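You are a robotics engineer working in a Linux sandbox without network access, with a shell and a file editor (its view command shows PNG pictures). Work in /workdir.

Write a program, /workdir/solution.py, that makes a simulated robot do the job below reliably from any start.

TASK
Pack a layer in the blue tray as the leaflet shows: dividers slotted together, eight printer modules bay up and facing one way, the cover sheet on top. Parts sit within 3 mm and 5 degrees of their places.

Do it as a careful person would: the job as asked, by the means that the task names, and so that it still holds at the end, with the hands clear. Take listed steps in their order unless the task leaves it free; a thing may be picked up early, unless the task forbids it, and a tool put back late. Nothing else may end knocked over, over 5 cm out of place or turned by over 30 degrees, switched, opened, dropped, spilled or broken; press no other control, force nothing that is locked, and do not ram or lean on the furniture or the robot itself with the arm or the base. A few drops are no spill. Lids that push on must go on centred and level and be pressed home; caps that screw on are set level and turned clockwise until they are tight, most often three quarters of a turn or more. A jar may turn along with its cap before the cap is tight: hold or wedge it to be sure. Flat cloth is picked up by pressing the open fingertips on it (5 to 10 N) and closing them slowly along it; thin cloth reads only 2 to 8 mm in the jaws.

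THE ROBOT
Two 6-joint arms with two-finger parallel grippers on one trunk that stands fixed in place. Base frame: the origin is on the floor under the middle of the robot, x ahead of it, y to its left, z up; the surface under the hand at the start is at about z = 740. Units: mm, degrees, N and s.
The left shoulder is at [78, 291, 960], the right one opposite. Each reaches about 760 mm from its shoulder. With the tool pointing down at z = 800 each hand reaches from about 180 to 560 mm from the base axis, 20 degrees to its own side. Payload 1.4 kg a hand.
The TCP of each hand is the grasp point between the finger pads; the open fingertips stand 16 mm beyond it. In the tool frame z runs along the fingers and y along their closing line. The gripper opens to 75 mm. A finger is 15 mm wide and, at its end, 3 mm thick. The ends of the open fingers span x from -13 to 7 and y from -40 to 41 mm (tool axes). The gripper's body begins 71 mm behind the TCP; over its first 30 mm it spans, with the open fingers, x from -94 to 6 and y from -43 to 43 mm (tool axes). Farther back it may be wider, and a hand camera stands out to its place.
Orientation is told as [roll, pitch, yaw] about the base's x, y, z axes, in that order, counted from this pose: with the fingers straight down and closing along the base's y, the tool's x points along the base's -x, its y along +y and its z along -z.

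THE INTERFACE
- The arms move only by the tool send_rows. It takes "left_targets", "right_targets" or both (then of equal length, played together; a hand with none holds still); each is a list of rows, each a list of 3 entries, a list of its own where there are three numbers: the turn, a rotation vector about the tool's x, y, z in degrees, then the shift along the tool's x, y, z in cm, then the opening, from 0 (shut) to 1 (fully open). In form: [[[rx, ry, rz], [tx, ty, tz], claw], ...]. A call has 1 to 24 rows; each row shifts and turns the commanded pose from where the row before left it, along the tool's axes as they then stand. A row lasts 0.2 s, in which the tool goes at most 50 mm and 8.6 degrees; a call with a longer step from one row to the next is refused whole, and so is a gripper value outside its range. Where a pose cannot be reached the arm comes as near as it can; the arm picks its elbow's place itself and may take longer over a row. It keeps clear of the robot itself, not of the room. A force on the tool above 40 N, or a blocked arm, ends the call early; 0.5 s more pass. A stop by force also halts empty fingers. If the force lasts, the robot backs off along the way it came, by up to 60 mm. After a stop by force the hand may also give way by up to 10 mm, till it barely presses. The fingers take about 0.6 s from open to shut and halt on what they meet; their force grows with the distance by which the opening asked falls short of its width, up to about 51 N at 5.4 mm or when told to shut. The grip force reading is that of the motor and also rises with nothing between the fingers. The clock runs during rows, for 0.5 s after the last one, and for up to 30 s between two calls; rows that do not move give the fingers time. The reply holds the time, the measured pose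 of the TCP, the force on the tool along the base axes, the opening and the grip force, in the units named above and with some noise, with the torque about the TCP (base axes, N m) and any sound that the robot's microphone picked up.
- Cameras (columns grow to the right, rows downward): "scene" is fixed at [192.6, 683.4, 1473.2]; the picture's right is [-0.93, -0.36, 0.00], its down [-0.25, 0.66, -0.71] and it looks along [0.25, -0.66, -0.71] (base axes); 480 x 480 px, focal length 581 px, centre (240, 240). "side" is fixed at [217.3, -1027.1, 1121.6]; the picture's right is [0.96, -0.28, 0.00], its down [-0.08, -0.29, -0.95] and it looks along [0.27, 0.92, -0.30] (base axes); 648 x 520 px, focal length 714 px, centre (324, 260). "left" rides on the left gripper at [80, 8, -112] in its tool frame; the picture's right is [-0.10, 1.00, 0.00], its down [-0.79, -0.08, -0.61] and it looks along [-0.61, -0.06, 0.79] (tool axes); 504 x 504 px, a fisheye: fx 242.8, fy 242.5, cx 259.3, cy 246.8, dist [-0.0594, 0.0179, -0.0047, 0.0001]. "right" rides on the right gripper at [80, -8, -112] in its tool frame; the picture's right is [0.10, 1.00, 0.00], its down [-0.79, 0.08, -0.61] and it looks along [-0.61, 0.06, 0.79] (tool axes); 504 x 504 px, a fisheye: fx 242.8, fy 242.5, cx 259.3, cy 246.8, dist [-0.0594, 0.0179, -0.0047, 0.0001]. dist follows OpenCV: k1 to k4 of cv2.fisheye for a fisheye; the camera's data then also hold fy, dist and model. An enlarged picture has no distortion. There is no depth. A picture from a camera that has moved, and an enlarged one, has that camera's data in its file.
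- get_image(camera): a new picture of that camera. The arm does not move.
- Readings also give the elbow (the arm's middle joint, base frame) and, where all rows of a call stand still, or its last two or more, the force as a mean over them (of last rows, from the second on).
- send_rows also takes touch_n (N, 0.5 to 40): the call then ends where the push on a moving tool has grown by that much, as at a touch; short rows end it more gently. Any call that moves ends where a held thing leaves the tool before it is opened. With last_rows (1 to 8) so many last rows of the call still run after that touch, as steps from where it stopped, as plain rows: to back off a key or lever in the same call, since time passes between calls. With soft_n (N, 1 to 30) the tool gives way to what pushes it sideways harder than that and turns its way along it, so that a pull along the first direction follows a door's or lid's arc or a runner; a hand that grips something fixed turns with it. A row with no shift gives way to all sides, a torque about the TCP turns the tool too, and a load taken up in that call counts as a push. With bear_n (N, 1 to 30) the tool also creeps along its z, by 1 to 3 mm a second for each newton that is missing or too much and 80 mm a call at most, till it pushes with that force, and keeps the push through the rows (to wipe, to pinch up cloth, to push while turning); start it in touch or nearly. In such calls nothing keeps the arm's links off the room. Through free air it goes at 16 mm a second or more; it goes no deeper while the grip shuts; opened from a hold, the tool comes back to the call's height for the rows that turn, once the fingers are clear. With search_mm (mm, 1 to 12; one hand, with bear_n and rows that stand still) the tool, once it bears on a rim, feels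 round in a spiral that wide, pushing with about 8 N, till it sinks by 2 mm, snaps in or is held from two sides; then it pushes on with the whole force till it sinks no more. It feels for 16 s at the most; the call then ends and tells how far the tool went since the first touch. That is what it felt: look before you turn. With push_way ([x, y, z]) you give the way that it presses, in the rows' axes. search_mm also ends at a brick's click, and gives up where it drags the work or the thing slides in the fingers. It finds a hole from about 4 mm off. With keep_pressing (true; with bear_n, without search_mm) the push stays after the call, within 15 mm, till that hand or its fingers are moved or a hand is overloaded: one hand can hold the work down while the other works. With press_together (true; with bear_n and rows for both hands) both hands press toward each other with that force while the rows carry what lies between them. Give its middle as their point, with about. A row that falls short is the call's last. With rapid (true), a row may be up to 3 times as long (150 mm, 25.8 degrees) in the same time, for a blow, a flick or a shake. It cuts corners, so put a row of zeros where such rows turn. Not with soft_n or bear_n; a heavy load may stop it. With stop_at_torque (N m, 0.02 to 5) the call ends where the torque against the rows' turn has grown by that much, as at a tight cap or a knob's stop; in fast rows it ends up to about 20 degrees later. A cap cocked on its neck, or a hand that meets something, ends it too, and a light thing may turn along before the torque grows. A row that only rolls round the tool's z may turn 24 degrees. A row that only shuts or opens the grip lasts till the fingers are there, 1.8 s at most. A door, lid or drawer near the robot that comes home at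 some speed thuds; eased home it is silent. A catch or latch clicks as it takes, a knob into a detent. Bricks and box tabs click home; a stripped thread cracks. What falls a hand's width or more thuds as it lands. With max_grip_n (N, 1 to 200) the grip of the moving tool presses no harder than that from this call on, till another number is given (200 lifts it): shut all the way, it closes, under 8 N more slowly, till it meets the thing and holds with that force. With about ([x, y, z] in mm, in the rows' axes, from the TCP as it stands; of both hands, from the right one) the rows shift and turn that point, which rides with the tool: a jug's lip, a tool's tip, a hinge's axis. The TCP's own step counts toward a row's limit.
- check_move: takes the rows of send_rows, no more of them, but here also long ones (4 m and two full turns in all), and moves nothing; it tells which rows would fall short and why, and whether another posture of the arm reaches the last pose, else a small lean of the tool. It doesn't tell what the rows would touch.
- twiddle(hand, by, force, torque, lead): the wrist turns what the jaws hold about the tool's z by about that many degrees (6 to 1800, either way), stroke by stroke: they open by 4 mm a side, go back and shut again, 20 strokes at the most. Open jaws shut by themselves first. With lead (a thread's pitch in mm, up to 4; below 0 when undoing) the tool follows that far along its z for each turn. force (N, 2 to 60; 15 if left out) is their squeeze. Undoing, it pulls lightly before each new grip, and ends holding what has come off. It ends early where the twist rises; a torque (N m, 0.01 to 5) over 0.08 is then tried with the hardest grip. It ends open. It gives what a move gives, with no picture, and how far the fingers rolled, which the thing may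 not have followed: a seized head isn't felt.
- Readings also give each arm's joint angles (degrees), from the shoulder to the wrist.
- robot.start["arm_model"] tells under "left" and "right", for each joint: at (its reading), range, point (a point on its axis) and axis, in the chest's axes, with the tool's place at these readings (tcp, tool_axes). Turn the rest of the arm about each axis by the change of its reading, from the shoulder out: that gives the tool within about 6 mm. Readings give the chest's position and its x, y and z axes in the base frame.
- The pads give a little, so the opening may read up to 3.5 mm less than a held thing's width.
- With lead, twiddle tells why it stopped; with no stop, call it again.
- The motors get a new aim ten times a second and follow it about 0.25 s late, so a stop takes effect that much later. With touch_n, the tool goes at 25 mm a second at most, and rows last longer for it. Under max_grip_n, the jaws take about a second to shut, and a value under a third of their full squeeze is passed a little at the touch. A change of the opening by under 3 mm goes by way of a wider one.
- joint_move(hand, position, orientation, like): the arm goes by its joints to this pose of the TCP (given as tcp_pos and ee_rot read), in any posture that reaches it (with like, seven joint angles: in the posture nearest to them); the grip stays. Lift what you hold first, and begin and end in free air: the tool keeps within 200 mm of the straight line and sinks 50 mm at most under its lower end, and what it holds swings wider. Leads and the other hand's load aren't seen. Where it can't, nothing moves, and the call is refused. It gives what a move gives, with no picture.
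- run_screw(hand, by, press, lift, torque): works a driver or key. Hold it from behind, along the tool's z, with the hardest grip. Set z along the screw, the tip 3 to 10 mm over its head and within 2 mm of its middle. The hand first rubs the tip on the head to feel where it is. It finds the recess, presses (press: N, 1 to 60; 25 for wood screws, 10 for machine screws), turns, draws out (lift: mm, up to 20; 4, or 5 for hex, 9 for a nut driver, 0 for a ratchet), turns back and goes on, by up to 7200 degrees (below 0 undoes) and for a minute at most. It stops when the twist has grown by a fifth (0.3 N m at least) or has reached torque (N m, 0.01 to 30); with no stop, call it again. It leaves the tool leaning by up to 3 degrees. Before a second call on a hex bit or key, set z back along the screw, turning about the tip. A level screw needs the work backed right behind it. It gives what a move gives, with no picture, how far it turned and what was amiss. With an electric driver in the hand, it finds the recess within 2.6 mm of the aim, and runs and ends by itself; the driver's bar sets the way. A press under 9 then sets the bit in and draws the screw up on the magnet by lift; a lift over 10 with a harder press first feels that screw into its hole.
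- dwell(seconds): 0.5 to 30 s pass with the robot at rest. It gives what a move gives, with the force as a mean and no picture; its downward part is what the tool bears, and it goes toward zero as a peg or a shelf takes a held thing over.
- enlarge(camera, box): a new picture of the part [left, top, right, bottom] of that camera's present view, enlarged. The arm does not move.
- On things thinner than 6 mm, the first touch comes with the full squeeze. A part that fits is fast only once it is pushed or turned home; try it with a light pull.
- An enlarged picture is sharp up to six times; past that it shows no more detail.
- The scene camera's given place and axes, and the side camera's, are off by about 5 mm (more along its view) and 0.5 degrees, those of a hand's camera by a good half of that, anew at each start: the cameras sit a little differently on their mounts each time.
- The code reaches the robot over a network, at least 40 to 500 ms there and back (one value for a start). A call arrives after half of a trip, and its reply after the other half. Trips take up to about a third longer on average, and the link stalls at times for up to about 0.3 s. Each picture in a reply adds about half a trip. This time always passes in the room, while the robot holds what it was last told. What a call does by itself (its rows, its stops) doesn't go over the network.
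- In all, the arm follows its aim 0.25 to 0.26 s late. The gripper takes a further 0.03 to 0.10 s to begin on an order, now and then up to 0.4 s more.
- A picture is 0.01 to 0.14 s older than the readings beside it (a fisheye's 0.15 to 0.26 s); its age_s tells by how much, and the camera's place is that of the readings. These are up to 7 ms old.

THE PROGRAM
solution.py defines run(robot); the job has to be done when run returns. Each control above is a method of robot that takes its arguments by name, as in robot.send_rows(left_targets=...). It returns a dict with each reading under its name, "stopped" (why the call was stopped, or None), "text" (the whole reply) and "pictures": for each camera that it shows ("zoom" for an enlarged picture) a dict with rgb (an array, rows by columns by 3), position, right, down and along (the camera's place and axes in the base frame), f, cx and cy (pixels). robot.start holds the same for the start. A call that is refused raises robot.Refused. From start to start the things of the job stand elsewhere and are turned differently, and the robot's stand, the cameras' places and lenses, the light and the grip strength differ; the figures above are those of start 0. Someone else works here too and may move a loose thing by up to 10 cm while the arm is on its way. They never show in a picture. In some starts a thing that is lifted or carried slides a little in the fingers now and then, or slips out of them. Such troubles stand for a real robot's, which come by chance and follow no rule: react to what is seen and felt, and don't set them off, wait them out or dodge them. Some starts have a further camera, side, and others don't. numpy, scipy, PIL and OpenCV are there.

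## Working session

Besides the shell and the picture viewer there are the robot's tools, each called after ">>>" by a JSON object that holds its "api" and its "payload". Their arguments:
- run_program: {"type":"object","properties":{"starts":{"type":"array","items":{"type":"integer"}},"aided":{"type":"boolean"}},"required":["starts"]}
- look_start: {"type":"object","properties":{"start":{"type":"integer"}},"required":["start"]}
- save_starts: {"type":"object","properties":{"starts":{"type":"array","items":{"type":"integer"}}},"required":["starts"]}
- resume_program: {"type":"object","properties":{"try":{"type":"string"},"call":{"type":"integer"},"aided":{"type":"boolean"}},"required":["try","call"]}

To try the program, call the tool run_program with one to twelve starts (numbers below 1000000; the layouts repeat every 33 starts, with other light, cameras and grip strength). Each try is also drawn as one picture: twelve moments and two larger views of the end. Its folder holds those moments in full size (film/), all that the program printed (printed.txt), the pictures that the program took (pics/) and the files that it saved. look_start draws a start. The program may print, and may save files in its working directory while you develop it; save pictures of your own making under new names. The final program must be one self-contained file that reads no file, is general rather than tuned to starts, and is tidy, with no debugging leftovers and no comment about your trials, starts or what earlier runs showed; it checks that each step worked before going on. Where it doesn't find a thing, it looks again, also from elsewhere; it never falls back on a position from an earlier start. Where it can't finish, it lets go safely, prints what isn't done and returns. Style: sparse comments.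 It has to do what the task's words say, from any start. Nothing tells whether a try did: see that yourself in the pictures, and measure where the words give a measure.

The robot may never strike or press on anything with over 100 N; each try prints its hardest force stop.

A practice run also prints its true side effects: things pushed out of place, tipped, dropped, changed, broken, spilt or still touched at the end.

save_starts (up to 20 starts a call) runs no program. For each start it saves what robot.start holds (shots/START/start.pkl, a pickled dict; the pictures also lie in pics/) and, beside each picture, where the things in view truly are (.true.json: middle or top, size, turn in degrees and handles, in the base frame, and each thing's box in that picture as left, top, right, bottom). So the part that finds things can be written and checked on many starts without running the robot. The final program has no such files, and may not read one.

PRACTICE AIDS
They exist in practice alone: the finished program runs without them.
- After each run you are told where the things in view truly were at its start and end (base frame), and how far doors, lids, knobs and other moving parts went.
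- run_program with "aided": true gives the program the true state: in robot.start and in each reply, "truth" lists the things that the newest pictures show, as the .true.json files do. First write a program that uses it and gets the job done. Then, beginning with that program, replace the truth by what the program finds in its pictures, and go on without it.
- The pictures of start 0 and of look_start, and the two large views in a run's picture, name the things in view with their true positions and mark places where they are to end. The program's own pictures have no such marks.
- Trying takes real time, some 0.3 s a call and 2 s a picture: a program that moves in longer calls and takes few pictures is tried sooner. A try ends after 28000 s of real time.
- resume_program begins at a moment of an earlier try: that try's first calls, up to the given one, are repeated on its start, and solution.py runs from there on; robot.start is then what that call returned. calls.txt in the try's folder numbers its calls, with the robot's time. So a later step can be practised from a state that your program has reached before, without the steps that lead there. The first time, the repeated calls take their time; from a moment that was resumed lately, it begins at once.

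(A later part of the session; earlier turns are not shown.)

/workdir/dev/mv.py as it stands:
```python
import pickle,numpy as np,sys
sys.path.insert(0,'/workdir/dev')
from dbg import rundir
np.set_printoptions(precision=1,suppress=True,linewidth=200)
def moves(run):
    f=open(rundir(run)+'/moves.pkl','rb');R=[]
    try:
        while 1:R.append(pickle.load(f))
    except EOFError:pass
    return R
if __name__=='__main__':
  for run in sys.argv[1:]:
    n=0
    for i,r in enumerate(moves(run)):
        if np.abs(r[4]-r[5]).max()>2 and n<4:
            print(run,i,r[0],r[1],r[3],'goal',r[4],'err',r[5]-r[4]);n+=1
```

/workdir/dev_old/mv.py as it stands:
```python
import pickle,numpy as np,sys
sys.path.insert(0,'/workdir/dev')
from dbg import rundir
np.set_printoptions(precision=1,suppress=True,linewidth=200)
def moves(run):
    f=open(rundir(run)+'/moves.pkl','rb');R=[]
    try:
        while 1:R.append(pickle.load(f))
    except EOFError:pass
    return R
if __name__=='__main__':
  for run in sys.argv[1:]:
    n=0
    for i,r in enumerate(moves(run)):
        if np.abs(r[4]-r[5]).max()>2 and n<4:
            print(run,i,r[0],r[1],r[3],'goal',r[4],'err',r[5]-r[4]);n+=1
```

```bash
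cd /workdir; grep -E 'ends (dip|align|down|left)|plan|nudge.*XX|left ' runs/014_start0/log.txt | cut -c1-150 | head -70; echo; grep -B3 'ends dip' runs/014_start5/log.txt | head -0; grep -E 'ends|plan' runs/014_start8/log.txt | cut -c1-150 | head -42
```

```text
[26 53] fingers left [-0.26  0.24  0.05  0.1   0.08 -0.16] [array([1., 1., 1.]), array([0.99, 0.97, 0.72])]
[40 87] calibrated left [1.27 1.61 1.94 0.56 1.12 0.66 1.28 1.22 1.23 0.84 0.51 0.46 1.01 0.7 ] 
[43 96] divider plan (23.4, 0, 5, 180, 0)
[68 133]    ends dip [ 2.06  0.59 -2.59  1.86  1.05  8.75] [1.4, -0.3, -1.2]
[71 136]    ends align [ 0.19  0.99 -2.36 -0.04 -3.77  8.91] [3.6, 1.1, -1.4]
[74 139]    ends dip [ 0.24  1.15 -8.89  0.04 -1.76  2.23] [0.5, 0.5, 1.1]
[91 162]    ends dip [ 0.25  1.22 -6.97  0.09  2.51  3.12] [0.8, 0.6, 0.6]
[94 164]    ends align [ 0.37  1.02 -7.13  0.2  -0.44  3.27] [0.2, 0.1, 0.3]
[97 167]    ends align [ 0.37  1.06 -7.15  0.2  -0.54  3.36] [-0.3, 0.9, 0.9]
[100 169]    ends align [ 0.35  1.1  -7.19  0.17 -0.69  3.4 ] [-1.0, 0.2, -0.4]
[103 172]    ends align [ 0.32  0.57 -7.25  0.14 -0.52  3.46] [-5.0, -0.2, 1.2]
[106 174]    ends dip [  0.1    1.32 -14.45  -0.07   0.49  -4.01] [-4.8, -1.8, -0.2]
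[109 177]    ends down [  0.16   0.49 -16.98   0.16   0.31 -17.35] [-1.1, -0.7, 1.5]
[113 182] look 36 left 
[113 182]    ends left [  0.82   0.12 -17.46   0.82   0.03 -17.29] [-0.5, -1.3, -0.8]
[113 182] left [ 0.82  0.05  0.13  0.15 -0.03 -0.01] [ 0.  0. 15.]/0/0
[113 182] divider plan (24.84, -22, 5, 180, 180)
[143 224]    ends dip [ 0.11 -0.46 -3.88 -0.27 -0.07  6.27] [-3.0, -2.3, 0.1]
[146 227]    ends align [-0.39 -0.11 -3.66 -0.75  1.17  6.21] [3.9, 0.9, -1.2]
[149 230]    ends dip [-0.21 -0.16 -9.   -0.55  1.13  0.5 ] [-1.2, -0.1, -0.2]
[158 238]    ends dip [ 0.21 -0.04 -4.57 -0.08 -0.68  4.21] [7.0, 3.5, -1.3]
[161 241]    ends align [ 0.11  0.23 -4.51 -0.17  1.    4.23] [2.5, 1.7, -0.3]
[164 243]    ends dip [-0.42  0.03 -7.47 -0.67  0.75  0.7 ] [-3.9, -1.3, -0.1]
[173 251]    ends dip [-0.09 -0.2  -4.88 -0.39 -0.33  4.06] [7.0, 2.1, -0.6]
[176 254]    ends align [-0.5   0.13 -4.73 -0.78  1.15  4.  ] [0.7, 0.4, -0.2]
[179 256]    ends align [-0.1   0.09 -4.79 -0.39 -0.06  4.1 ] [0.3, 0.7, -0.3]
[182 259]    ends dip [-0.25  0.01 -8.76 -0.5  -0.06 -0.57] [-4.2, -1.2, 0.0]
[191 267]    ends dip [-0.45 -0.29 -4.94 -0.73  0.36  3.75] [0.0, -0.7, -1.7]
[194 270]    ends dip [-0.35 -0.28 -8.19 -0.62  0.35  0.35] [-0.7, 0.6, 0.0]
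[203 278]    ends dip [ 0.27 -0.43 -3.84  0.03 -0.02  4.11] [0.0, -0.3, -0.5]
[206 280]    ends dip [-0.44 -0.32 -7.05 -0.63  0.05  0.14] [-5.0, -1.4, 0.6]
[217 292]    ends dip [ 0.45 -0.17 -3.66  0.16  0.23  5.2 ] [-6.8, -1.9, -1.6]
[220 294]    ends dip [-0.23 -0.36 -8.6  -0.46  0.   -0.71] [-5.7, -1.5, 0.0]
[225 301] look 70 left 
[225 301]    ends left [-0.56  0.41  2.59 -0.92 -0.35 12.45] [-3.5, -1.8, -0.7]
[225 301] left [-1.54  0.12 24.99 -0.46 -4.16 -0.34] [ 0.  0. 15.]/0/0 [ 0.  0. 15.]/-91/0
[225 301] divider plan (24.84, -22, 5, 180, 180)
[257 346]    ends dip [-1.3  -0.52 -6.44 -1.5  -0.24  0.8 ] [-2.3, 0.4, -0.9]
[260 349]    ends dip [-1.06 -0.56 -9.61 -1.25 -0.25 -2.55] [-2.0, 0.2, 0.0]
[263 352]    ends down [ -1.22  -0.23 -16.4   -1.22  -0.44 -17.11] [5.1, 0.8, 1.3]
[267 357] look 82 left 
[267 357]    ends left [ -0.92  -0.2  -16.46  -0.92  -0.61 -16.84] [-7.5, -1.4, -1.0]
[267 357] left [-0.88 -0.38  0.85 -0.11  0.16 -0.17] [ 0.  1. 15.]/0/0 [ 0.  1. 15.]/-90/0 [82.  2. 15.]/-90/0
[267 357] divider plan (24.84, -22, 5, 180, 180)
[303 406]    ends dip [ 2.34 -0.41 -0.7   1.82 -0.26 11.2 ] [-2.2, -1.9, -0.2]
[315 419]    ends dip [ 0.24  0.12 -2.44 -0.15  0.24  7.91] [0.0, 0.6, -1.8]
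[318 422]    ends align [ 0.01  0.38 -1.99 -0.38  1.88  8.11] [2.5, 2.0, 0.4]
[321 424]    ends dip [-0.13  0.22 -8.19 -0.48  1.81  1.49] [-5.4, -4.2, -1.0]
[331 434]    ends dip [ 0.87  0.01 -4.66  0.61 -0.59  3.63] [-3.6, -2.9, -0.9]
[334 436]    ends align [ 0.71  0.17 -4.63  0.46  0.63  3.59] [2.6, 1.9, -0.1]
[337 439]    ends dip [-0.25  0.06 -8.13 -0.46  0.64 -0.57] [6.3, 4.1, -0.8]
[348 451]    ends dip [ 2.68 -0.67 -3.63  2.22 -0.71  7.56] [3.9, 1.8, -0.6]
[351 453]    ends align [ 2.74 -0.43 -3.44  2.29  0.89  7.54] [4.6, 3.4, -0.7]
[354 456]    ends align [ 2.55 -0.26 -3.48  2.09  1.08  7.64] [-1.2, -2.0, -0.3]
[357 458]    ends align [ 2.59 -0.33 -3.41  2.13  1.08  7.62] [2.1, 2.5, -0.9]
[360 461]    ends align [ 2.58 -0.33 -3.41  2.12  1.    7.67] [-0.5, -0.4, 0.5]
[363 464]    ends dip [ 2.98 -0.58 -9.56  2.57  0.71  0.94] [5.3, 2.9, 0.1]
[373 473]    ends dip [-0.33  0.18 -4.55 -0.54  0.07  2.96] [4.0, 2.1, -0.3]
[376 476]    ends dip [-0.13  0.24 -6.31 -0.33  0.12  1.06] [4.9, 2.7, 0.9]
[385 484]    ends dip [ 2.56 -0.49 -3.14  2.19 -0.33  6.92] [3.4, 1.6, 0.6]
[388 487]    ends align [ 2.57 -0.43 -2.95  2.2   0.82  6.93] [-0.1, -0.5, -0.4]
[391 490]    ends align [ 2.52 -0.36 -2.86  2.16  0.86  6.95] [-4.6, -1.6, 0.2]
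[394 492]    ends align [ 2.54 -0.41 -2.8   2.18  0.87  7.03] [1.3, 0.3, -0.3]
[397 495]    ends align [ 2.55 -0.36 -2.65  2.2   0.81  7.1 ] [-2.3, -0.5, -0.1]
[400 497]    ends dip [ 2.96 -0.49 -8.44  2.63  0.54  0.9 ] [1.4, 1.0, 0.7]
[405 504] look 123 left 
[405 504]    ends left [ 1.6  -0.07  8.67  0.97 -0.11 21.73] [5.9, 2.8, -0.3]
[405 504] left [ 0.23 -0.09 32.65 -0.   -5.51 -0.01] [ 0.  1. 15.]/0/0 [ 0.  1. 15.]/-90/0 [81.  0. 15.]/-90/0 [-82.   4.  26.]/-90/6

[43 90] divider plan (23.4, 0, 5, 180, 0)
[60 119]    ends over [ 2.35 -1.44 19.79  2.35 -1.17 20.08] [4.6, 0.3, -0.1]
[66 127]    ends steer [ 2.58 -1.37  2.9   2.4  -0.66 13.7 ] [-5.4, -2.0, 1.0]
[69 130]    ends dip [ 0.43  1.22 -4.91  0.28  2.91  4.67] [-1.9, -0.1, 0.0]
[72 132]    ends align [-0.12  0.79 -3.94 -0.22 -1.47  3.72] [1.6, 1.3, -1.5]
[75 135]    ends dip [ 1.53  1.25 -7.47  1.43 -0.67  0.13] [1.6, 0.9, -0.5]
[78 138]    ends over [ 5.5   1.58  4.76  5.42 -0.39 11.73] [0.2, 0.8, -1.3]
[85 147]    ends steer [ 1.67 -1.07  3.32  1.38 -0.04 16.98] [0.1, 0.1, -0.7]
[92 156]    ends steer [ 1.25 -3.04  6.44  1.02 -2.65 18.69] [-1.0, -0.7, -2.0]
[99 165]    ends steer [ 2.97 -2.75  4.45  2.68 -3.18 18.15] [-0.1, 0.0, -0.7]
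[106 174]    ends steer [ 2.23 -1.65  4.14  1.99 -2.13 16.71] [-0.7, 0.5, -1.1]
[113 183]    ends steer [ 1.69 -0.7   2.82  1.49 -1.6  14.32] [-7.3, -2.9, 0.0]
[116 185]    ends dip [ 1.47 -0.11  1.52  1.37 -0.05  9.79] [5.1, 1.0, -0.3]
[119 188]    ends over [ 1.56 -0.54  7.12  1.46 -0.4  15.09] [3.1, 1.5, -0.7]
[126 197]    ends steer [ 0.98 -1.36  4.27  0.73 -3.87 16.95] [-2.3, 0.1, -0.7]
[133 206]    ends steer [ 2.7  -1.56  4.14  2.55 -2.04 14.09] [2.2, 0.4, -0.8]
[140 215]    ends steer [-0.34 -0.31  3.34 -0.59 -2.94 15.97] [-1.4, -1.1, -0.7]
[147 224]    ends steer [ 3.09 -2.46  4.15  2.85 -2.48 16.59] [-4.5, -1.7, 1.0]
[154 232]    ends steer [ 0.28  0.12  3.08  0.07 -1.93 14.5 ] [-2.9, -0.6, -0.2]
[157 235]    ends dip [-1.44  2.39  1.37 -1.53  0.74  9.02] [-3.5, -0.9, 1.7]
[160 238]    ends over [-2.23  5.22  5.96 -2.31  3.54 12.75] [4.6, 0.9, -1.1]
[167 247]    ends steer [ 0.13 -0.56  3.74 -0.14 -0.65 16.86] [-0.4, -0.3, -1.3]
[174 255]    ends steer [ 2.12 -1.27  4.41  1.84 -0.46 18.02] [-3.5, -1.6, -0.7]
[177 258]    ends steer [ 0.97 -1.61  2.78  0.74 -2.   14.88] [-1.2, 0.1, -0.2]
[180 261]    ends dip [-2.16 -0.06  1.31 -2.23 -0.5   8.03] [-1.7, -0.5, 2.1]
[183 263]    ends over [-1.91  0.69  6.55 -1.97  0.34 12.94] [6.3, 2.0, -0.3]
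[189 271]    ends steer [ 2.9  -1.58  3.01  2.65 -1.67 15.8 ] [3.0, 1.0, 0.0]
[193 275]    ends steer [-0.41 -2.65  4.13 -0.6  -3.32 15.06] [-3.1, -1.0, -0.6]
[197 279]    ends steer [ 1.27 -2.2   4.34  1.08 -2.73 15.46] [1.4, -0.1, 0.1]
[200 281]    ends dip [-1.3  -0.29  1.55 -1.36 -0.8   7.46] [-3.4, -1.6, 0.1]
[203 284]    ends over [-1.3   1.02  6.   -1.35  0.54 11.58] [-4.8, -1.7, -0.7]
[207 289]    ends steer [ 1.37 -0.57  2.82  1.18 -2.29 13.73] [5.4, 0.6, -0.8]
[211 293]    ends steer [ 3.38 -2.05  2.22  3.13 -1.14 15.12] [2.3, 0.8, -0.8]
[214 295]    ends steer [ 1.18 -2.11  3.79  1.03 -2.1  13.66] [3.3, 1.4, 0.0]
[217 298]    ends dip [-1.86 -1.44  1.61 -1.89 -1.09  5.7 ] [-2.9, -0.3, 0.7]
[222 304]    ends left [-4.17 -0.47 -1.17 -4.24 -1.85  5.39] [-5.4, -0.6, 0.1]
[222 304] divider plan (24.84, -22, 5, 180, 180)
[239 333]    ends over [ 4.49 -4.76 18.75  4.49 -5.41 19.57] [0.9, 0.2, -1.3]
[246 343]    ends steer [ 7.34  2.37  7.18  6.7   3.   20.41] [-3.0, -0.9, 3.3]
[253 352]    ends steer [-0.91 -0.25 -0.24 -1.41 -0.77 11.41] [-1.9, -0.6, 0.1]
[259 360]    ends steer [ 1.99  0.56  2.65  1.43  0.89 14.92] [1.7, -0.2, -0.9]
[262 362]    ends dip [-0.48 -0.06 -7.83 -0.85  0.4   2.09] [-1.0, -0.5, -0.3]
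```

```bash
cd /workdir; grep -E 'ends|nudge|steer \[' runs/014_start8/log.txt | cut -c1-220 | sed -n 1,75p
```

```text
[51 106]       nudge [ 0.    0.3   0.    0.   -0.12 -0.27] did [-0.09  0.54 -0.09  0.   -0.34 -0.39] miss [ 0.53  1.45  0.59 -0.26 -0.1   0.26] -> [-0.01  0.31 -0.93 -0.01 -0.26 -0.35]
[60 119]    ends over [ 2.35 -1.44 19.79  2.35 -1.17 20.08] [4.6, 0.3, -0.1]
[60 119]    steer [  1.9  -14.59 -10.88  -0.14  -5.86  -0.38]
[62 124]       nudge [ 0.37  0.44  0.    0.   -0.37 -0.31] did [ 0.26  0.27 -0.02  0.16 -0.54 -0.11] miss [ 1.09  2.54 -1.2   0.15  0.42  1.13] -> [ 1.74  1.32 -0.83  0.04 -0.74  0.6 ]
[63 126]       nudge [ 0.24  0.18  0.    0.    0.   -0.21] did [ 0.15  0.39 -0.22  0.44 -0.1  -0.  ] miss [ 1.74  1.3  -0.83  0.04 -0.74  0.61] -> [ 1.19 -0.19 -0.03 -0.17 -1.41 -0.4 ]
[64 127]       nudge [ 0.   -0.16  0.    0.    0.33  0.  ] did [ 0.14 -0.04  0.01  0.07  0.42 -0.1 ] miss [ 1.19 -0.18 -0.03 -0.17 -1.41 -0.39] -> [-0.72 -0.94  0.25 -0.21 -0.86 -0.68]
[66 127]    ends steer [ 2.58 -1.37  2.9   2.4  -0.66 13.7 ] [-5.4, -2.0, 1.0]
[66 127]    steer [-1.05 -0.21  0.4  -0.27 -0.6  -1.06]
[69 130]    ends dip [ 0.43  1.22 -4.91  0.28  2.91  4.67] [-1.9, -0.1, 0.0]
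[70 132]       nudge [-0.25  0.    0.   -0.56 -0.13 -0.65] did [-0.06 -0.03 -0.01 -0.49 -0.35 -0.65] miss [ -2.05 -12.33   0.     0.     0.    -5.65] -> [-2.6  -4.73 -0.16  0.17 -0.1  -2.31]
[72 132]    ends align [-0.12  0.79 -3.94 -0.22 -1.47  3.72] [1.6, 1.3, -1.5]
[75 135]    ends dip [ 1.53  1.25 -7.47  1.43 -0.67  0.13] [1.6, 0.9, -0.5]
[78 138]    ends over [ 5.5   1.58  4.76  5.42 -0.39 11.73] [0.2, 0.8, -1.3]
[78 138]    steer [-4.04 -7.36 -0.82 -0.9  -2.5   2.  ]
[79 140]       nudge [-0.97 -0.26  0.    0.    0.87  1.28] did [-0.91 -0.01 -0.05  0.14  0.94  1.19] miss [-4.04 -7.36 -0.82 -0.9  -2.5   2.  ] -> [-0.05 -1.61  0.77 -0.97 -0.12  0.07]
[80 142]       nudge [-0.12 -0.24  0.    0.    0.17  0.21] did [ 0.09 -0.01 -0.15  0.2   0.24  0.11] miss [-0.03 -1.68  0.78 -0.97 -0.1   0.2 ] -> [-1.27 -1.13  0.81 -1.    0.53 -0.87]
[81 144]       nudge [-0.19 -0.16  0.    0.    0.    0.17] did [-0.35 -0.03 -0.21  0.26  0.12  0.18] miss [-1.27 -1.14  0.82 -1.    0.54 -0.84] -> [ 0.76 -1.27  0.32 -1.01  0.89 -0.01]
[82 145]       nudge [0.08 0.   0.   0.   0.   0.  ] did [ 0.14  0.02 -0.03  0.05 -0.01  0.08] miss [ 0.76 -1.29  0.32 -1.01  0.88  0.01] -> [ 0.33 -0.76  0.32 -1.02  0.83 -0.99]
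[83 147]       nudge [ 0.    0.    0.    0.   -0.05  0.  ] did [ 0.05 -0.01  0.    0.03 -0.19  0.02] miss [ 0.33 -0.76  0.33 -1.02  0.84 -0.99] -> [ 0.43 -0.95  0.14 -1.02  0.67 -1.26]
[85 147]    ends steer [ 1.67 -1.07  3.32  1.38 -0.04 16.98] [0.1, 0.1, -0.7]
[85 147]    steer [-0.01 -1.17  0.13 -1.    0.82 -1.98]
[86 149]       nudge [ 0.    0.    0.   -0.37 -0.18 -0.29] did [ 0.09 -0.01 -0.02 -0.34 -0.43 -0.68] miss [-0.01 -1.17  0.13 -1.    0.82 -1.98] -> [ 0.71 -2.81 -0.6  -0.87  0.    1.83]
[87 151]       nudge [0.   0.   0.   0.   0.16 0.32] did [ 0.   -0.   -0.06  0.25  0.32  0.46] miss [ 0.71 -2.79 -0.62 -0.87 -0.03  1.79] -> [ 0.36 -1.37 -0.6  -0.92  0.21 -0.89]
[88 152]       nudge [0.   0.   0.   0.   0.13 0.  ] did [-0.11 -0.04 -0.   -0.09  0.28  0.1 ] miss [ 0.36 -1.37 -0.59 -0.91  0.23 -0.88] -> [-0.55  0.4  -0.14 -0.89  1.08 -1.37]
[89 154]       nudge [ 0.    0.    0.    0.   -0.14 -0.11] did [-0.09 -0.   -0.33  0.29 -0.1  -0.26] miss [-0.56  0.38 -0.13 -0.89  1.09 -1.32] -> [-0.69 -0.69 -0.84 -0.88  1.38  0.12]
[90 156]       nudge [ 0.    0.31  0.    0.   -0.23  0.08] did [ 0.22 -0.   -0.21  0.37 -0.39  0.19] miss [-0.7  -0.71 -0.85 -0.88  1.36  0.13] -> [ 0.33 -1.98 -2.32 -0.91  0.18 -1.32]
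[92 156]    ends steer [ 1.25 -3.04  6.44  1.02 -2.65 18.69] [-1.0, -0.7, -2.0]
[92 156]    steer [ 0.84 -0.65 -2.   -0.84  0.12 -1.04]
[93 159]       nudge [0.   0.38 0.   0.   0.16 0.  ] did [0.04 0.17 0.03 0.01 0.33 0.  ] miss [ 0.84 -0.65 -2.   -0.84  0.12 -1.04] -> [ 0.01 -0.47 -0.88 -0.93  0.37 -1.33]
[94 161]       nudge [-0.12  0.    0.    0.    0.19  0.  ] did [-0.07  0.03 -0.35  0.29  0.18  0.09] miss [ 0.01 -0.5  -0.88 -0.93  0.37 -1.32] -> [-0.6   0.31 -1.3  -0.94  0.9  -1.65]
[95 162]       nudge [ 0.    0.37  0.    0.   -0.14 -0.14] did [ 0.    0.71 -0.34  0.26 -0.48 -0.38] miss [-0.61  0.29 -1.3  -0.94  0.9  -1.62] -> [ 0.59 -1.23  0.36 -1.17 -0.27  0.62]
[96 164]       nudge [0.   0.   0.   0.   0.1  0.12] did [-0.12  0.05 -0.32  0.25  0.3   0.27] miss [ 0.58 -1.18  0.34 -1.17 -0.29  0.54] -> [ 0.49  0.35 -0.06 -1.16 -0.01 -0.44]
[97 165]       nudge [0.   0.   0.   0.   0.05 0.  ] did [-0.03 -0.05 -0.31  0.12  0.19  0.  ] miss [ 0.5   0.35 -0.06 -1.16  0.   -0.42] -> [-0.41  1.93 -0.63 -1.09  0.67 -0.45]
[99 165]    ends steer [ 2.97 -2.75  4.45  2.68 -3.18 18.15] [-0.1, 0.0, -0.7]
[99 165]    steer [-1.33  0.68 -0.68 -1.1   0.86 -0.23]
[100 168]       nudge [ 0.    0.26  0.    0.   -0.31  0.  ] did [-0.04  0.32 -0.36  0.2  -0.55 -0.1 ] miss [-1.33  0.68 -0.68 -1.1   0.86 -0.23] -> [ 0.11  0.92 -0.93 -1.13 -0.21  0.43]
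[101 169]       nudge [0.   0.14 0.   0.   0.   0.  ] did [ 0.05  0.02 -0.04  0.29 -0.06  0.09] miss [ 0.12  0.95 -0.94 -1.13 -0.21  0.37] -> [ 0.51 -0.99 -1.19 -1.23 -0.55 -0.17]
[102 171]       nudge [0.   0.17 0.   0.   0.19 0.  ] did [-0.08  0.47 -0.2   0.2   0.28  0.03] miss [ 0.52 -0.99 -1.19 -1.23 -0.54 -0.19] -> [ 0.58 -0.59  0.52 -1.41 -0.61 -0.02]
[103 172]       nudge [ 0.   -0.2   0.    0.    0.18  0.  ] did [ 0.03 -0.2  -0.16  0.14  0.04 -0.03] miss [ 0.58 -0.58  0.51 -1.41 -0.61 -0.02] -> [ 0.28 -1.   -0.75 -1.33 -0.37 -0.01]
[104 174]       nudge [0.   0.   0.   0.   0.16 0.  ] did [-0.   -0.   -0.01  0.08  0.21  0.01] miss [ 0.28 -1.   -0.75 -1.33 -0.37  0.01] -> [-0.49 -1.24 -0.38 -1.38  0.16 -0.09]
[106 174]    ends steer [ 2.23 -1.65  4.14  1.99 -2.13 16.71] [-0.7, 0.5, -1.1]
[106 174]    steer [-0.53 -0.98 -0.45 -1.36  0.29 -0.32]
[107 176]       nudge [-0.09  0.    0.    0.    0.    0.12] did [-0.14  0.01 -0.05 -0.02 -0.    0.07] miss [-0.53 -0.98 -0.45 -1.36  0.29 -0.32] -> [ 0.38 -0.36 -0.52 -1.34  0.34  0.05]
[108 178]       nudge [0.   0.   0.   0.   0.07 0.  ] did [ 0.02  0.04 -0.06  0.38  0.08  0.01] miss [ 0.38 -0.36 -0.52 -1.34  0.34  0.05] -> [ 0.38 -3.11 -0.48 -1.48  0.34 -0.03]
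[109 180]       nudge [ 0.    0.28 -0.36  0.    0.    0.  ] did [-0.02  0.13 -0.82  0.13  0.08  0.03] miss [ 0.38 -3.12 -0.48 -1.48  0.34 -0.03] -> [-0.65  2.3  -1.71 -1.28  0.91 -0.28]
[110 181]       nudge [ 0.18  0.49  0.    0.   -0.43 -0.29] did [ 0.24  0.76 -0.03  0.26 -0.69 -0.18] miss [-0.67  2.36 -1.68 -1.28  0.91 -0.23] -> [ 1.1  -0.15  0.47 -1.62 -1.06  0.13]
[111 183]       nudge [ 0.   -0.27  0.    0.    0.28  0.  ] did [ 0.12 -0.02 -0.08  0.29  0.38 -0.04] miss [ 1.07 -0.01  0.46 -1.62 -1.07 -0.02] -> [-0.38 -1.71  0.45 -1.71 -0.71 -0.6 ]
[113 183]    ends steer [ 1.69 -0.7   2.82  1.49 -1.6  14.32] [-7.3, -2.9, 0.0]
[116 185]    ends dip [ 1.47 -0.11  1.52  1.37 -0.05  9.79] [5.1, 1.0, -0.3]
[119 188]    ends over [ 1.56 -0.54  7.12  1.46 -0.4  15.09] [3.1, 1.5, -0.7]
[119 188]    steer [ 0.61 -5.96 -2.4  -1.85 -2.01 -1.18]
[120 191]       nudge [-0.36  0.45 -0.54  0.    0.68  0.18] did [-0.53  0.61 -1.5   0.59  1.    0.25] miss [ 0.61 -5.96 -2.4  -1.85 -2.01 -1.18] -> [-0.63  1.95 -1.72 -1.8   0.49  0.03]
[121 193]       nudge [0.  0.2 0.3 0.  0.  0. ] did [ 0.01  0.05  0.15  0.29  0.01 -0.02] miss [-0.7   1.78 -1.72 -1.8   0.47  0.27] -> [-0.24 -2.   -1.26 -1.99  0.19  0.47]
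[122 194]       nudge [0.   0.28 0.   0.   0.   0.16] did [-0.09  0.06  0.11  0.28 -0.01  0.27] miss [-0.23 -2.03 -1.27 -1.99  0.19  0.44] -> [ 0.92 -3.81 -0.86 -2.15 -0.09 -0.72]
[123 196]       nudge [ 0.    0.43 -0.55  0.    0.   -0.12] did [ 0.02  0.15 -0.02 -0.02  0.02 -0.25] miss [ 0.92 -3.79 -0.85 -2.15 -0.07 -0.75] -> [ 0.75 -4.25 -0.16 -2.21 -0.09  0.4 ]
[124 197]       nudge [ 0.    0.27 -0.53  0.    0.    0.  ] did [ 0.02  0.13 -0.53  0.33  0.   -0.02] miss [ 0.75 -4.26 -0.17 -2.21 -0.11  0.4 ] -> [ 0.48 -3.39 -0.98 -2.18 -0.07  0.46]
[126 197]    ends steer [ 0.98 -1.36  4.27  0.73 -3.87 16.95] [-2.3, 0.1, -0.7]
[126 197]    steer [ 0.86 -1.8  -0.6  -2.16  0.4   1.68]
[127 200]       nudge [0.   0.   0.   0.   0.12 0.24] did [-0.05 -0.01 -0.01  0.11  0.18  0.5 ] miss [ 0.86 -1.8  -0.6  -2.16  0.4   1.68] -> [ 0.48  0.15 -0.35 -2.2   0.83 -1.02]
[128 201]       nudge [ 0.    0.    0.    0.    0.   -0.08] did [ 0.07  0.02 -0.06  0.34  0.01 -0.51] miss [ 0.48  0.14 -0.32 -2.2   0.88 -0.96] -> [ 0.54 -5.32 -0.47 -2.34  0.73  1.93]
[129 203]       nudge [ 0.22  0.55 -0.62  0.   -0.36  0.  ] did [ 0.32  0.89 -1.14  0.35 -0.38 -0.02] miss [ 0.55 -5.37 -0.52 -2.34  0.68  1.91] -> [-1.09  1.14  0.21 -2.36  0.01  0.71]
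[130 204]       nudge [ 0.    0.    0.    0.   -0.23  0.  ] did [ 0.1  -0.    0.08  0.09 -0.35  0.04] miss [-1.09  1.22  0.22 -2.36  0.03  0.63] -> [-0.26 -0.34 -0.39 -2.39 -1.05 -0.14]
[131 206]       nudge [-0.09  0.    0.    0.    0.19  0.  ] did [-0.17  0.   -0.04  0.07  0.21  0.  ] miss [-0.26 -0.23 -0.38 -2.39 -1.04 -0.28] -> [ 0.26 -0.73 -0.46 -2.41 -0.97  0.19]
[133 206]    ends steer [ 2.7  -1.56  4.14  2.55 -2.04 14.09] [2.2, 0.4, -0.8]
[133 206]    steer [-1.04 -1.2  -0.52 -2.39 -1.01 -0.83]
[134 209]       nudge [-0.3   0.    0.    0.    0.32  0.21] did [-0.35 -0.04  0.04  0.11  0.46  0.11] miss [-1.04 -1.2  -0.52 -2.39 -1.01 -0.83] -> [-0.35 -2.    0.35 -2.46  0.3   0.69]
[135 210]       nudge [0.   0.   0.   0.   0.   0.22] did [-0.05  0.02  0.02  0.13  0.16  0.25] miss [-0.35 -2.16  0.32 -2.46  0.27  0.86] -> [-0.4  -1.88  0.74 -2.53  0.62 -0.23]
[136 212]       nudge [ 0.    0.   -0.3   0.   -0.18  0.  ] did [-0.05  0.06 -0.28  0.06 -0.53 -0.02] miss [-0.4  -1.89  0.76 -2.53  0.64 -0.18] -> [ 1.18 -1.29 -0.42 -2.44 -0.19  0.28]
[137 213]       nudge [0.   0.   0.   0.   0.23 0.07] did [-0.05 -0.05  0.09 -0.06  0.54  0.26] miss [ 1.18 -1.19 -0.42 -2.44 -0.2   0.17] -> [ 0.11  0.73  0.34 -2.45  0.79 -1.36]
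[138 215]       nudge [ 0.    0.    0.    0.   -0.07 -0.13] did [-0.    0.04  0.01  0.11 -0.11 -0.3 ] miss [ 0.11  0.66  0.36 -2.45  0.82 -1.23] -> [ 0.53 -1.81  0.38 -2.52  0.56  0.32]
[140 215]    ends steer [-0.34 -0.31  3.34 -0.59 -2.94 15.97] [-1.4, -1.1, -0.7]
[140 215]    steer [ 2.21 -2.65  0.06 -2.5   0.39  1.61]
[141 217]       nudge [ 0.24  0.   -0.3   0.    0.    0.  ] did [ 0.32 -0.07 -0.14 -0.03  0.02  0.02] miss [ 2.21 -2.65  0.06 -2.5   0.39  1.61] -> [ 0.61 -0.96 -0.6  -2.4   0.47  0.24]
[142 219]       nudge [0.   0.   0.   0.   0.09 0.08] did [ 0.15  0.04 -0.07  0.13  0.01  0.28] miss [ 0.61 -0.93 -0.58 -2.4   0.5   0.25] -> [-0.51  0.14 -0.63 -2.43  0.38 -2.18]
[143 220]       nudge [-0.21  0.    0.    0.    0.17  0.  ] did [-0.42 -0.06  0.1  -0.11  0.2   0.07] miss [-0.51  0.2  -0.6  -2.43  0.43 -2.2 ] -> [ 0.96  0.5  -0.19 -2.42  1.04 -0.88]
```

```bash
cd /workdir; cat > dev/t.py <<'E'
import sys;sys.path.insert(0,'/workdir/dev')
from mv import *
np.set_printoptions(precision=2,suppress=True,linewidth=220)
for run in ('14_8','14_0','14_5','14_2'):
    R=[r for r in moves(run) if r[0]=='right'];print(run,len(R))
    for r in R[8:140:16]: print(r[1],'bias',r[7],'fric',r[8],'q',r[4].round())
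R=[r for r in moves('14_8') if r[0]=='right']
for r in R[14:50]: print(r[1],int(r[2]),'ask',r[4]-r[3],'err',r[5]-r[4],'b',r[7][1:4],'f',r[8][1:5])
E
python dev/t.py
```

```text
14_8 296
8 bias [ 0.04 -0.09  0.13 -0.12 -0.02 -0.16] fric [0.21 0.86 0.55 0.53 0.56 0.39] q [ 59.  15. 101.  70. -31. -91.]
1 bias [ 0.1  -0.04  0.03  0.02  0.06 -0.19] fric [0.38 0.82 0.52 0.53 0.66 0.62] q [16. 48. 83. 51.  7. 77.]
1 bias [-0.06 -0.33  0.03 -0.01  0.06  0.02] fric [0.48 1.09 0.52 0.54 0.61 0.54] q [15. 48. 79. 56.  8. 79.]
1 bias [ 0.   -0.39  0.45 -0.01  0.11 -0.06] fric [0.49 1.23 0.39 0.54 0.59 0.58] q [14. 51. 74. 60.  9. 79.]
1 bias [-0.01 -0.33  0.35 -0.01  0.13  0.05] fric [0.5  1.25 0.43 0.54 0.62 0.41] q [14. 51. 72. 62.  9. 79.]
1 bias [-0.06 -0.29  0.29 -0.36  0.09 -0.03] fric [0.51 1.23 0.41 0.7  0.62 0.4 ] q [15. 45. 83. 52.  8. 79.]
1 bias [-0.05 -0.35  0.39 -0.36  0.15 -0.02] fric [0.54 1.2  0.36 0.68 0.58 0.42] q [15. 47. 81. 53.  8. 78.]
1 bias [-0.03  0.07  0.49 -0.42  0.46  0.03] fric [0.48 1.21 0.44 0.6  0.67 0.49] q [13. 40. 93. 39. -1. -9.]
1 bias [-0.    0.14  0.38 -0.22  0.04  0.02] fric [0.47 1.43 0.59 0.7  0.73 0.43] q [13. 42. 93. 39. -1. -9.]
14_0 152
11 bias [ 0.02 -0.19  0.08  0.02 -0.1   0.01] fric [0.42 0.85 0.52 0.64 0.58 0.59] q [30. 28. 79. 74.  4. 99.]
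4 bias [-0.04 -0.47 -0.02  0.12  0.09  0.11] fric [0.39 1.01 0.5  0.57 0.68 0.55] q [23. 48. 77. 54.  7. 73.]
2 bias [ 0.08 -0.1   0.03  0.12  0.05  0.2 ] fric [0.44 1.17 0.48 0.57 0.65 0.61] q [24. 47. 77. 55.  5. 73.]
1 bias [ 0.09 -0.56  0.16 -0.08  0.   -0.03] fric [0.47 1.12 0.5  0.67 0.67 0.63] q [ 21.  45.  84.  43.  -3. -15.]
1 bias [ 0.09 -0.48  0.18  0.   -0.03  0.06] fric [0.47 1.14 0.51 0.63 0.68 0.59] q [ 21.  46.  83.  44.  -3. -15.]
12 bias [ 0.1  -0.38  0.05  0.02 -0.23 -0.13] fric [0.47 0.99 0.45 0.63 0.74 0.62] q [10. 44. 82. 49.  1. -3.]
13 bias [ 0.21 -0.41  0.27 -0.22 -0.16 -0.2 ] fric [0.51 1.   0.41 0.67 0.56 0.45] q [ 29.  54.  65.  58.  -1. -23.]
1 bias [ 0.15 -0.6   0.36 -0.16 -0.21 -0.16] fric [0.51 1.29 0.41 0.64 0.54 0.45] q [ 30.  53.  73.  48.  -3. -24.]
1 bias [ 0.15 -0.49  0.21 -0.15 -0.17 -0.15] fric [0.51 1.26 0.34 0.64 0.6  0.44] q [ 30.  53.  73.  49.  -3. -24.]
14_5 266
10 bias [ 0.04  0.18 -0.06  0.06 -0.03  0.09] fric [0.28 0.85 0.61 0.89 0.74 0.52] q [ 22.  34.  69.  76.   5. 107.]
1 bias [-0.18 -0.63  0.12 -0.04  0.02  0.07] fric [0.24 0.95 0.53 0.75 0.71 0.43] q [14. 54. 66. 56. 10. 77.]
1 bias [-0.15 -0.19 -0.08 -0.04  0.15  0.13] fric [0.25 1.15 0.62 0.75 0.85 0.45] q [14. 57. 64. 57. 10. 77.]
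1 bias [-0.04 -0.23  0.16 -0.04 -0.08  0.22] fric [0.31 1.14 0.48 0.75 0.86 0.51] q [14. 58. 59. 62. 10. 77.]
1 bias [-0.14 -0.23  0.27 -0.04 -0.04  0.07] fric [0.36 1.14 0.53 0.75 0.77 0.67] q [14. 59. 58. 63. 10. 77.]
1 bias [-0.14 -0.67  0.35 -0.04 -0.06  0.07] fric [0.38 1.24 0.39 0.75 0.81 0.58] q [14. 60. 55. 65. 10. 77.]
4 bias [-0.14 -0.55  0.45 -0.04  0.11  0.08] fric [0.39 1.29 0.34 0.75 0.79 0.56] q [14. 62. 51. 69. 11. 77.]
1 bias [-0.12 -0.64  0.42 -0.04 -0.08  0.21] fric [0.38 1.25 0.35 0.75 0.81 0.59] q [14. 63. 48. 71. 11. 78.]
3 bias [-0.17 -0.56  0.36  0.06  0.1   0.23] fric [0.36 1.06 0.26 0.71 0.78 0.53] q [ 24.  27. 117.  33.   7.  74.]
14_2 169
20 bias [ 0.02  0.24 -0.28  0.17 -0.   -0.1 ] fric [0.32 0.86 0.6  0.71 0.62 0.58] q [-49.  22.  94.  78.  39.  84.]
1 bias [-0.12 -0.05 -0.05  0.25  0.05 -0.04] fric [0.34 0.76 0.53 0.75 0.67 0.51] q [ -3.  30. 111.  41.  -2. -89.]
1 bias [ 0.07 -0.28 -0.05  0.15 -0.08 -0.14] fric [0.4  0.82 0.53 0.79 0.64 0.5 ] q [ -4.  33. 108.  43.  -1. -88.]
1 bias [ 0.05 -0.13 -0.05 -0.02 -0.01 -0.31] fric [0.41 0.98 0.53 0.84 0.57 0.49] q [ -5.  32. 107.  45.   1. -87.]
1 bias [ 0.16 -0.08 -0.07  0.05 -0.   -0.38] fric [0.42 0.8  0.5  0.81 0.58 0.56] q [  3.  26. 117.  28.  -1.  -4.]
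1 bias [ 0.28 -0.05 -0.07 -0.29  1.31 -0.45] fric [0.48 0.81 0.5  0.96 1.05 0.58] q [  3.  26. 117.  28.   0.  -4.]
1 bias [ 0.18 -0.06 -0.07 -0.18  1.42 -0.34] fric [0.43 0.8  0.5  0.72 0.9  0.59] q [  3.  28. 116.  28.   0.  -4.]
1 bias [ 0.07  0.07 -0.07  0.05  0.35 -0.1 ] fric [0.38 0.92 0.5  0.74 1.04 0.48] q [  4.  27. 115.  29.  -2.  -5.]
1 bias [ 0.07 -0.07 -0.07  0.05 -0.07 -0.21] fric [0.38 0.93 0.5  0.74 0.77 0.53] q [  4.  27. 115.  29.  -2.  -6.]
1 1 ask [ 0.    0.3   0.    0.   -0.35 -0.35] err [-0.09  0.24 -0.09  0.    0.01 -0.03] b [ 0.01 -0.2   0.07] f [0.76 0.51 0.52 0.65]
3 0 ask [-0.04 -2.48 -0.97  3.5  -0.01  0.04] err [-0.04  0.34 -0.36  0.16 -0.1   0.  ] b [-0.08 -0.2   0.07] f [0.72 0.51 0.52 0.65]
3 0 ask [-0.09 -4.77 -2.85  7.6  -0.01  0.09] err [ 0.05  0.27 -0.28 -0.05  0.08  0.03] b [-0.08 -0.2   0.07] f [0.72 0.51 0.52 0.65]
6 1 ask [ -2.57  23.95 -35.25  11.35   0.15   2.39] err [ 0.2  -0.18 -0.31  0.03 -0.12 -0.18] b [-0.08 -0.2   0.07] f [0.72 0.51 0.52 0.65]
1 1 ask [-0.94  0.09  2.19 -3.14  2.07  0.83] err [-0.21 -0.08 -0.4   0.1   0.05  0.05] b [-0.02 -0.1   0.06] f [0.74 0.46 0.51 0.65]
1 1 ask [ 0.52  0.44  0.    0.   -0.57 -0.4 ] err [-0.26 -0.17 -0.02  0.16  0.03  0.29] b [0.07 0.03 0.02] f [0.79 0.52 0.53 0.64]
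1 1 ask [ 0.24  0.18  0.    0.    0.   -0.21] err [-0.09  0.21 -0.22  0.44 -0.1   0.21] b [0.13 0.03 0.02] f [0.81 0.52 0.53 0.64]
1 1 ask [ 0.   -0.16  0.    0.    0.54  0.  ] err [ 0.14  0.12  0.01  0.07 -0.11 -0.1 ] b [0.05 0.03 0.02] f [0.78 0.52 0.53 0.64]
1 0 ask [0.   1.22 0.   0.   0.   0.  ] err [-0.06 -0.07 -0.24  0.23  0.06  0.2 ] b [-0.04  0.03  0.02] f [0.82 0.52 0.53 0.66]
1 0 ask [-0.36  0.    0.   -0.61 -0.33 -0.71] err [ 0.3  -0.03 -0.01  0.12 -0.02  0.06] b [-0.04  0.03  0.02] f [0.82 0.52 0.53 0.66]
1 0 ask [0.   1.06 0.   0.   0.   0.  ] err [-0.09 -0.2  -0.46  0.08  0.06  0.08] b [-0.04  0.03  0.02] f [0.82 0.52 0.53 0.66]
3 0 ask [-0.03 -1.39 -1.06  2.48 -0.01  0.03] err [ 0.01  0.7  -0.57  0.43  0.07  0.05] b [-0.04  0.03  0.02] f [0.82 0.52 0.53 0.66]
1 1 ask [-0.97 -0.26  0.    0.    0.97  1.31] err [ 0.06  0.25 -0.05  0.14 -0.03 -0.12] b [-0.04  0.03  0.02] f [0.82 0.52 0.53 0.66]
1 1 ask [-0.12 -0.24  0.    0.    0.17  0.21] err [ 0.21  0.23 -0.15  0.2   0.07 -0.1 ] b [-0.21  0.03  0.02] f [0.89 0.52 0.53 0.67]
1 1 ask [-0.25 -0.16  0.    0.    0.    0.17] err [-0.11  0.13 -0.21  0.26  0.12  0.02] b [-0.38  0.03  0.02] f [0.97 0.52 0.53 0.65]
1 1 ask [0.23 0.   0.   0.   0.   0.  ] err [-0.09  0.02 -0.03  0.05 -0.01  0.08] b [-0.49  0.03  0.02] f [1.02 0.52 0.53 0.65]
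1 1 ask [ 0.    0.    0.    0.   -0.24  0.  ] err [ 0.05 -0.01  0.    0.03  0.05  0.02] b [-0.49  0.03  0.02] f [1.02 0.52 0.53 0.65]
1 1 ask [ 0.    0.    0.   -0.42 -0.24 -0.38] err [ 0.09 -0.01 -0.02  0.08 -0.19 -0.3 ] b [-0.49  0.03  0.02] f [1.02 0.52 0.53 0.66]
1 1 ask [0.   0.   0.   0.   0.36 0.4 ] err [ 0.   -0.   -0.06  0.25 -0.05  0.06] b [-0.49  0.03 -0.01] f [1.02 0.52 0.54 0.63]
1 1 ask [0.   0.   0.   0.   0.13 0.  ] err [-0.11 -0.04 -0.   -0.09  0.15  0.1 ] b [-0.49  0.03 -0.01] f [1.02 0.52 0.54 0.64]
1 1 ask [ 0.    0.    0.    0.   -0.34 -0.2 ] err [-0.09 -0.   -0.33  0.29  0.23 -0.06] b [-0.49  0.03 -0.01] f [1.02 0.52 0.54 0.6 ]
1 1 ask [ 0.    0.31  0.    0.   -0.23  0.16] err [ 0.22 -0.31 -0.21  0.37 -0.16  0.03] b [-0.49  0.03 -0.01] f [1.02 0.52 0.54 0.65]
1 1 ask [0.   0.38 0.   0.   0.35 0.  ] err [ 0.04 -0.21  0.03  0.01 -0.02  0.  ] b [-0.3   0.03 -0.01] f [1.11 0.52 0.54 0.62]
1 1 ask [-0.28  0.    0.    0.    0.19  0.  ] err [ 0.21  0.03 -0.35  0.29 -0.01  0.09] b [-0.21  0.03 -0.01] f [1.14 0.52 0.54 0.63]
1 1 ask [ 0.    0.37  0.    0.   -0.33 -0.22] err [ 0.    0.34 -0.34  0.26 -0.15 -0.15] b [-0.21  0.03 -0.01] f [1.14 0.52 0.54 0.63]
1 1 ask [0.   0.   0.   0.   0.29 0.2 ] err [-0.12  0.05 -0.32  0.25  0.    0.07] b [-0.33  0.03 -0.01] f [1.09 0.52 0.54 0.61]
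1 1 ask [0.   0.   0.   0.   0.05 0.  ] err [-0.03 -0.05 -0.31  0.12  0.14  0.  ] b [-0.33  0.03 -0.01] f [1.09 0.52 0.54 0.61]
1 1 ask [ 0.    0.26  0.    0.   -0.5   0.  ] err [-0.04  0.06 -0.36  0.2  -0.05 -0.1 ] b [-0.33  0.03 -0.01] f [1.09 0.52 0.54 0.56]
1 1 ask [0.   0.14 0.   0.   0.   0.  ] err [ 0.05 -0.12 -0.04  0.29 -0.06  0.09] b [-0.36  0.03 -0.01] f [1.08 0.52 0.54 0.56]
1 1 ask [0.   0.17 0.   0.   0.39 0.  ] err [-0.08  0.29 -0.2   0.2  -0.11  0.03] b [-0.24  0.03 -0.01] f [1.13 0.52 0.54 0.56]
1 1 ask [ 0.   -0.2   0.    0.    0.18  0.  ] err [ 0.03 -0.   -0.16  0.14 -0.14 -0.03] b [-0.35  0.03 -0.01] f [1.08 0.52 0.54 0.57]
1 1 ask [0.   0.   0.   0.   0.16 0.  ] err [-0.   -0.   -0.01  0.08  0.04  0.01] b [-0.35  0.03 -0.01] f [1.08 0.52 0.54 0.62]
1 1 ask [-0.11  0.    0.    0.    0.    0.12] err [-0.02  0.01 -0.05 -0.02 -0.   -0.05] b [-0.35  0.03 -0.01] f [1.08 0.52 0.54 0.61]
1 1 ask [0.   0.   0.   0.   0.07 0.  ] err [ 0.02  0.04 -0.06  0.38  0.01  0.01] b [-0.35  0.03 -0.01] f [1.08 0.52 0.54 0.61]
1 1 ask [ 0.    0.28 -0.36  0.    0.    0.  ] err [-0.02 -0.14 -0.46  0.13  0.08  0.03] b [-0.35  0.03 -0.01] f [1.08 0.52 0.54 0.6 ]
1 1 ask [ 0.33  0.49  0.    0.   -0.62 -0.38] err [-0.09  0.26 -0.03  0.26 -0.07  0.2 ] b [-0.29  0.19 -0.01] f [1.11 0.45 0.54 0.6 ]
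```

```bash
cd /workdir; grep -E 'look .* dip' runs/014_start8/log.txt | head -8 | tr '\n' ';'; n=$(grep -E 'look .* dip' runs/014_start8/log.txt | awk '{print $4}' | sed -n '3,5p' | tr '\n' ' '); python dev/dbg.py 14_8 $n cols=2 h=600 scale=2
```

```text
[69 130] look 23 dip ;[75 135] look 25 dip ;[116 185] look 32 dip ;[157 235] look 39 dip ;[180 261] look 44 dip ;[200 281] look 49 dip ;[217 298] look 54 dip ;[262 362] look 64 dip ;
```

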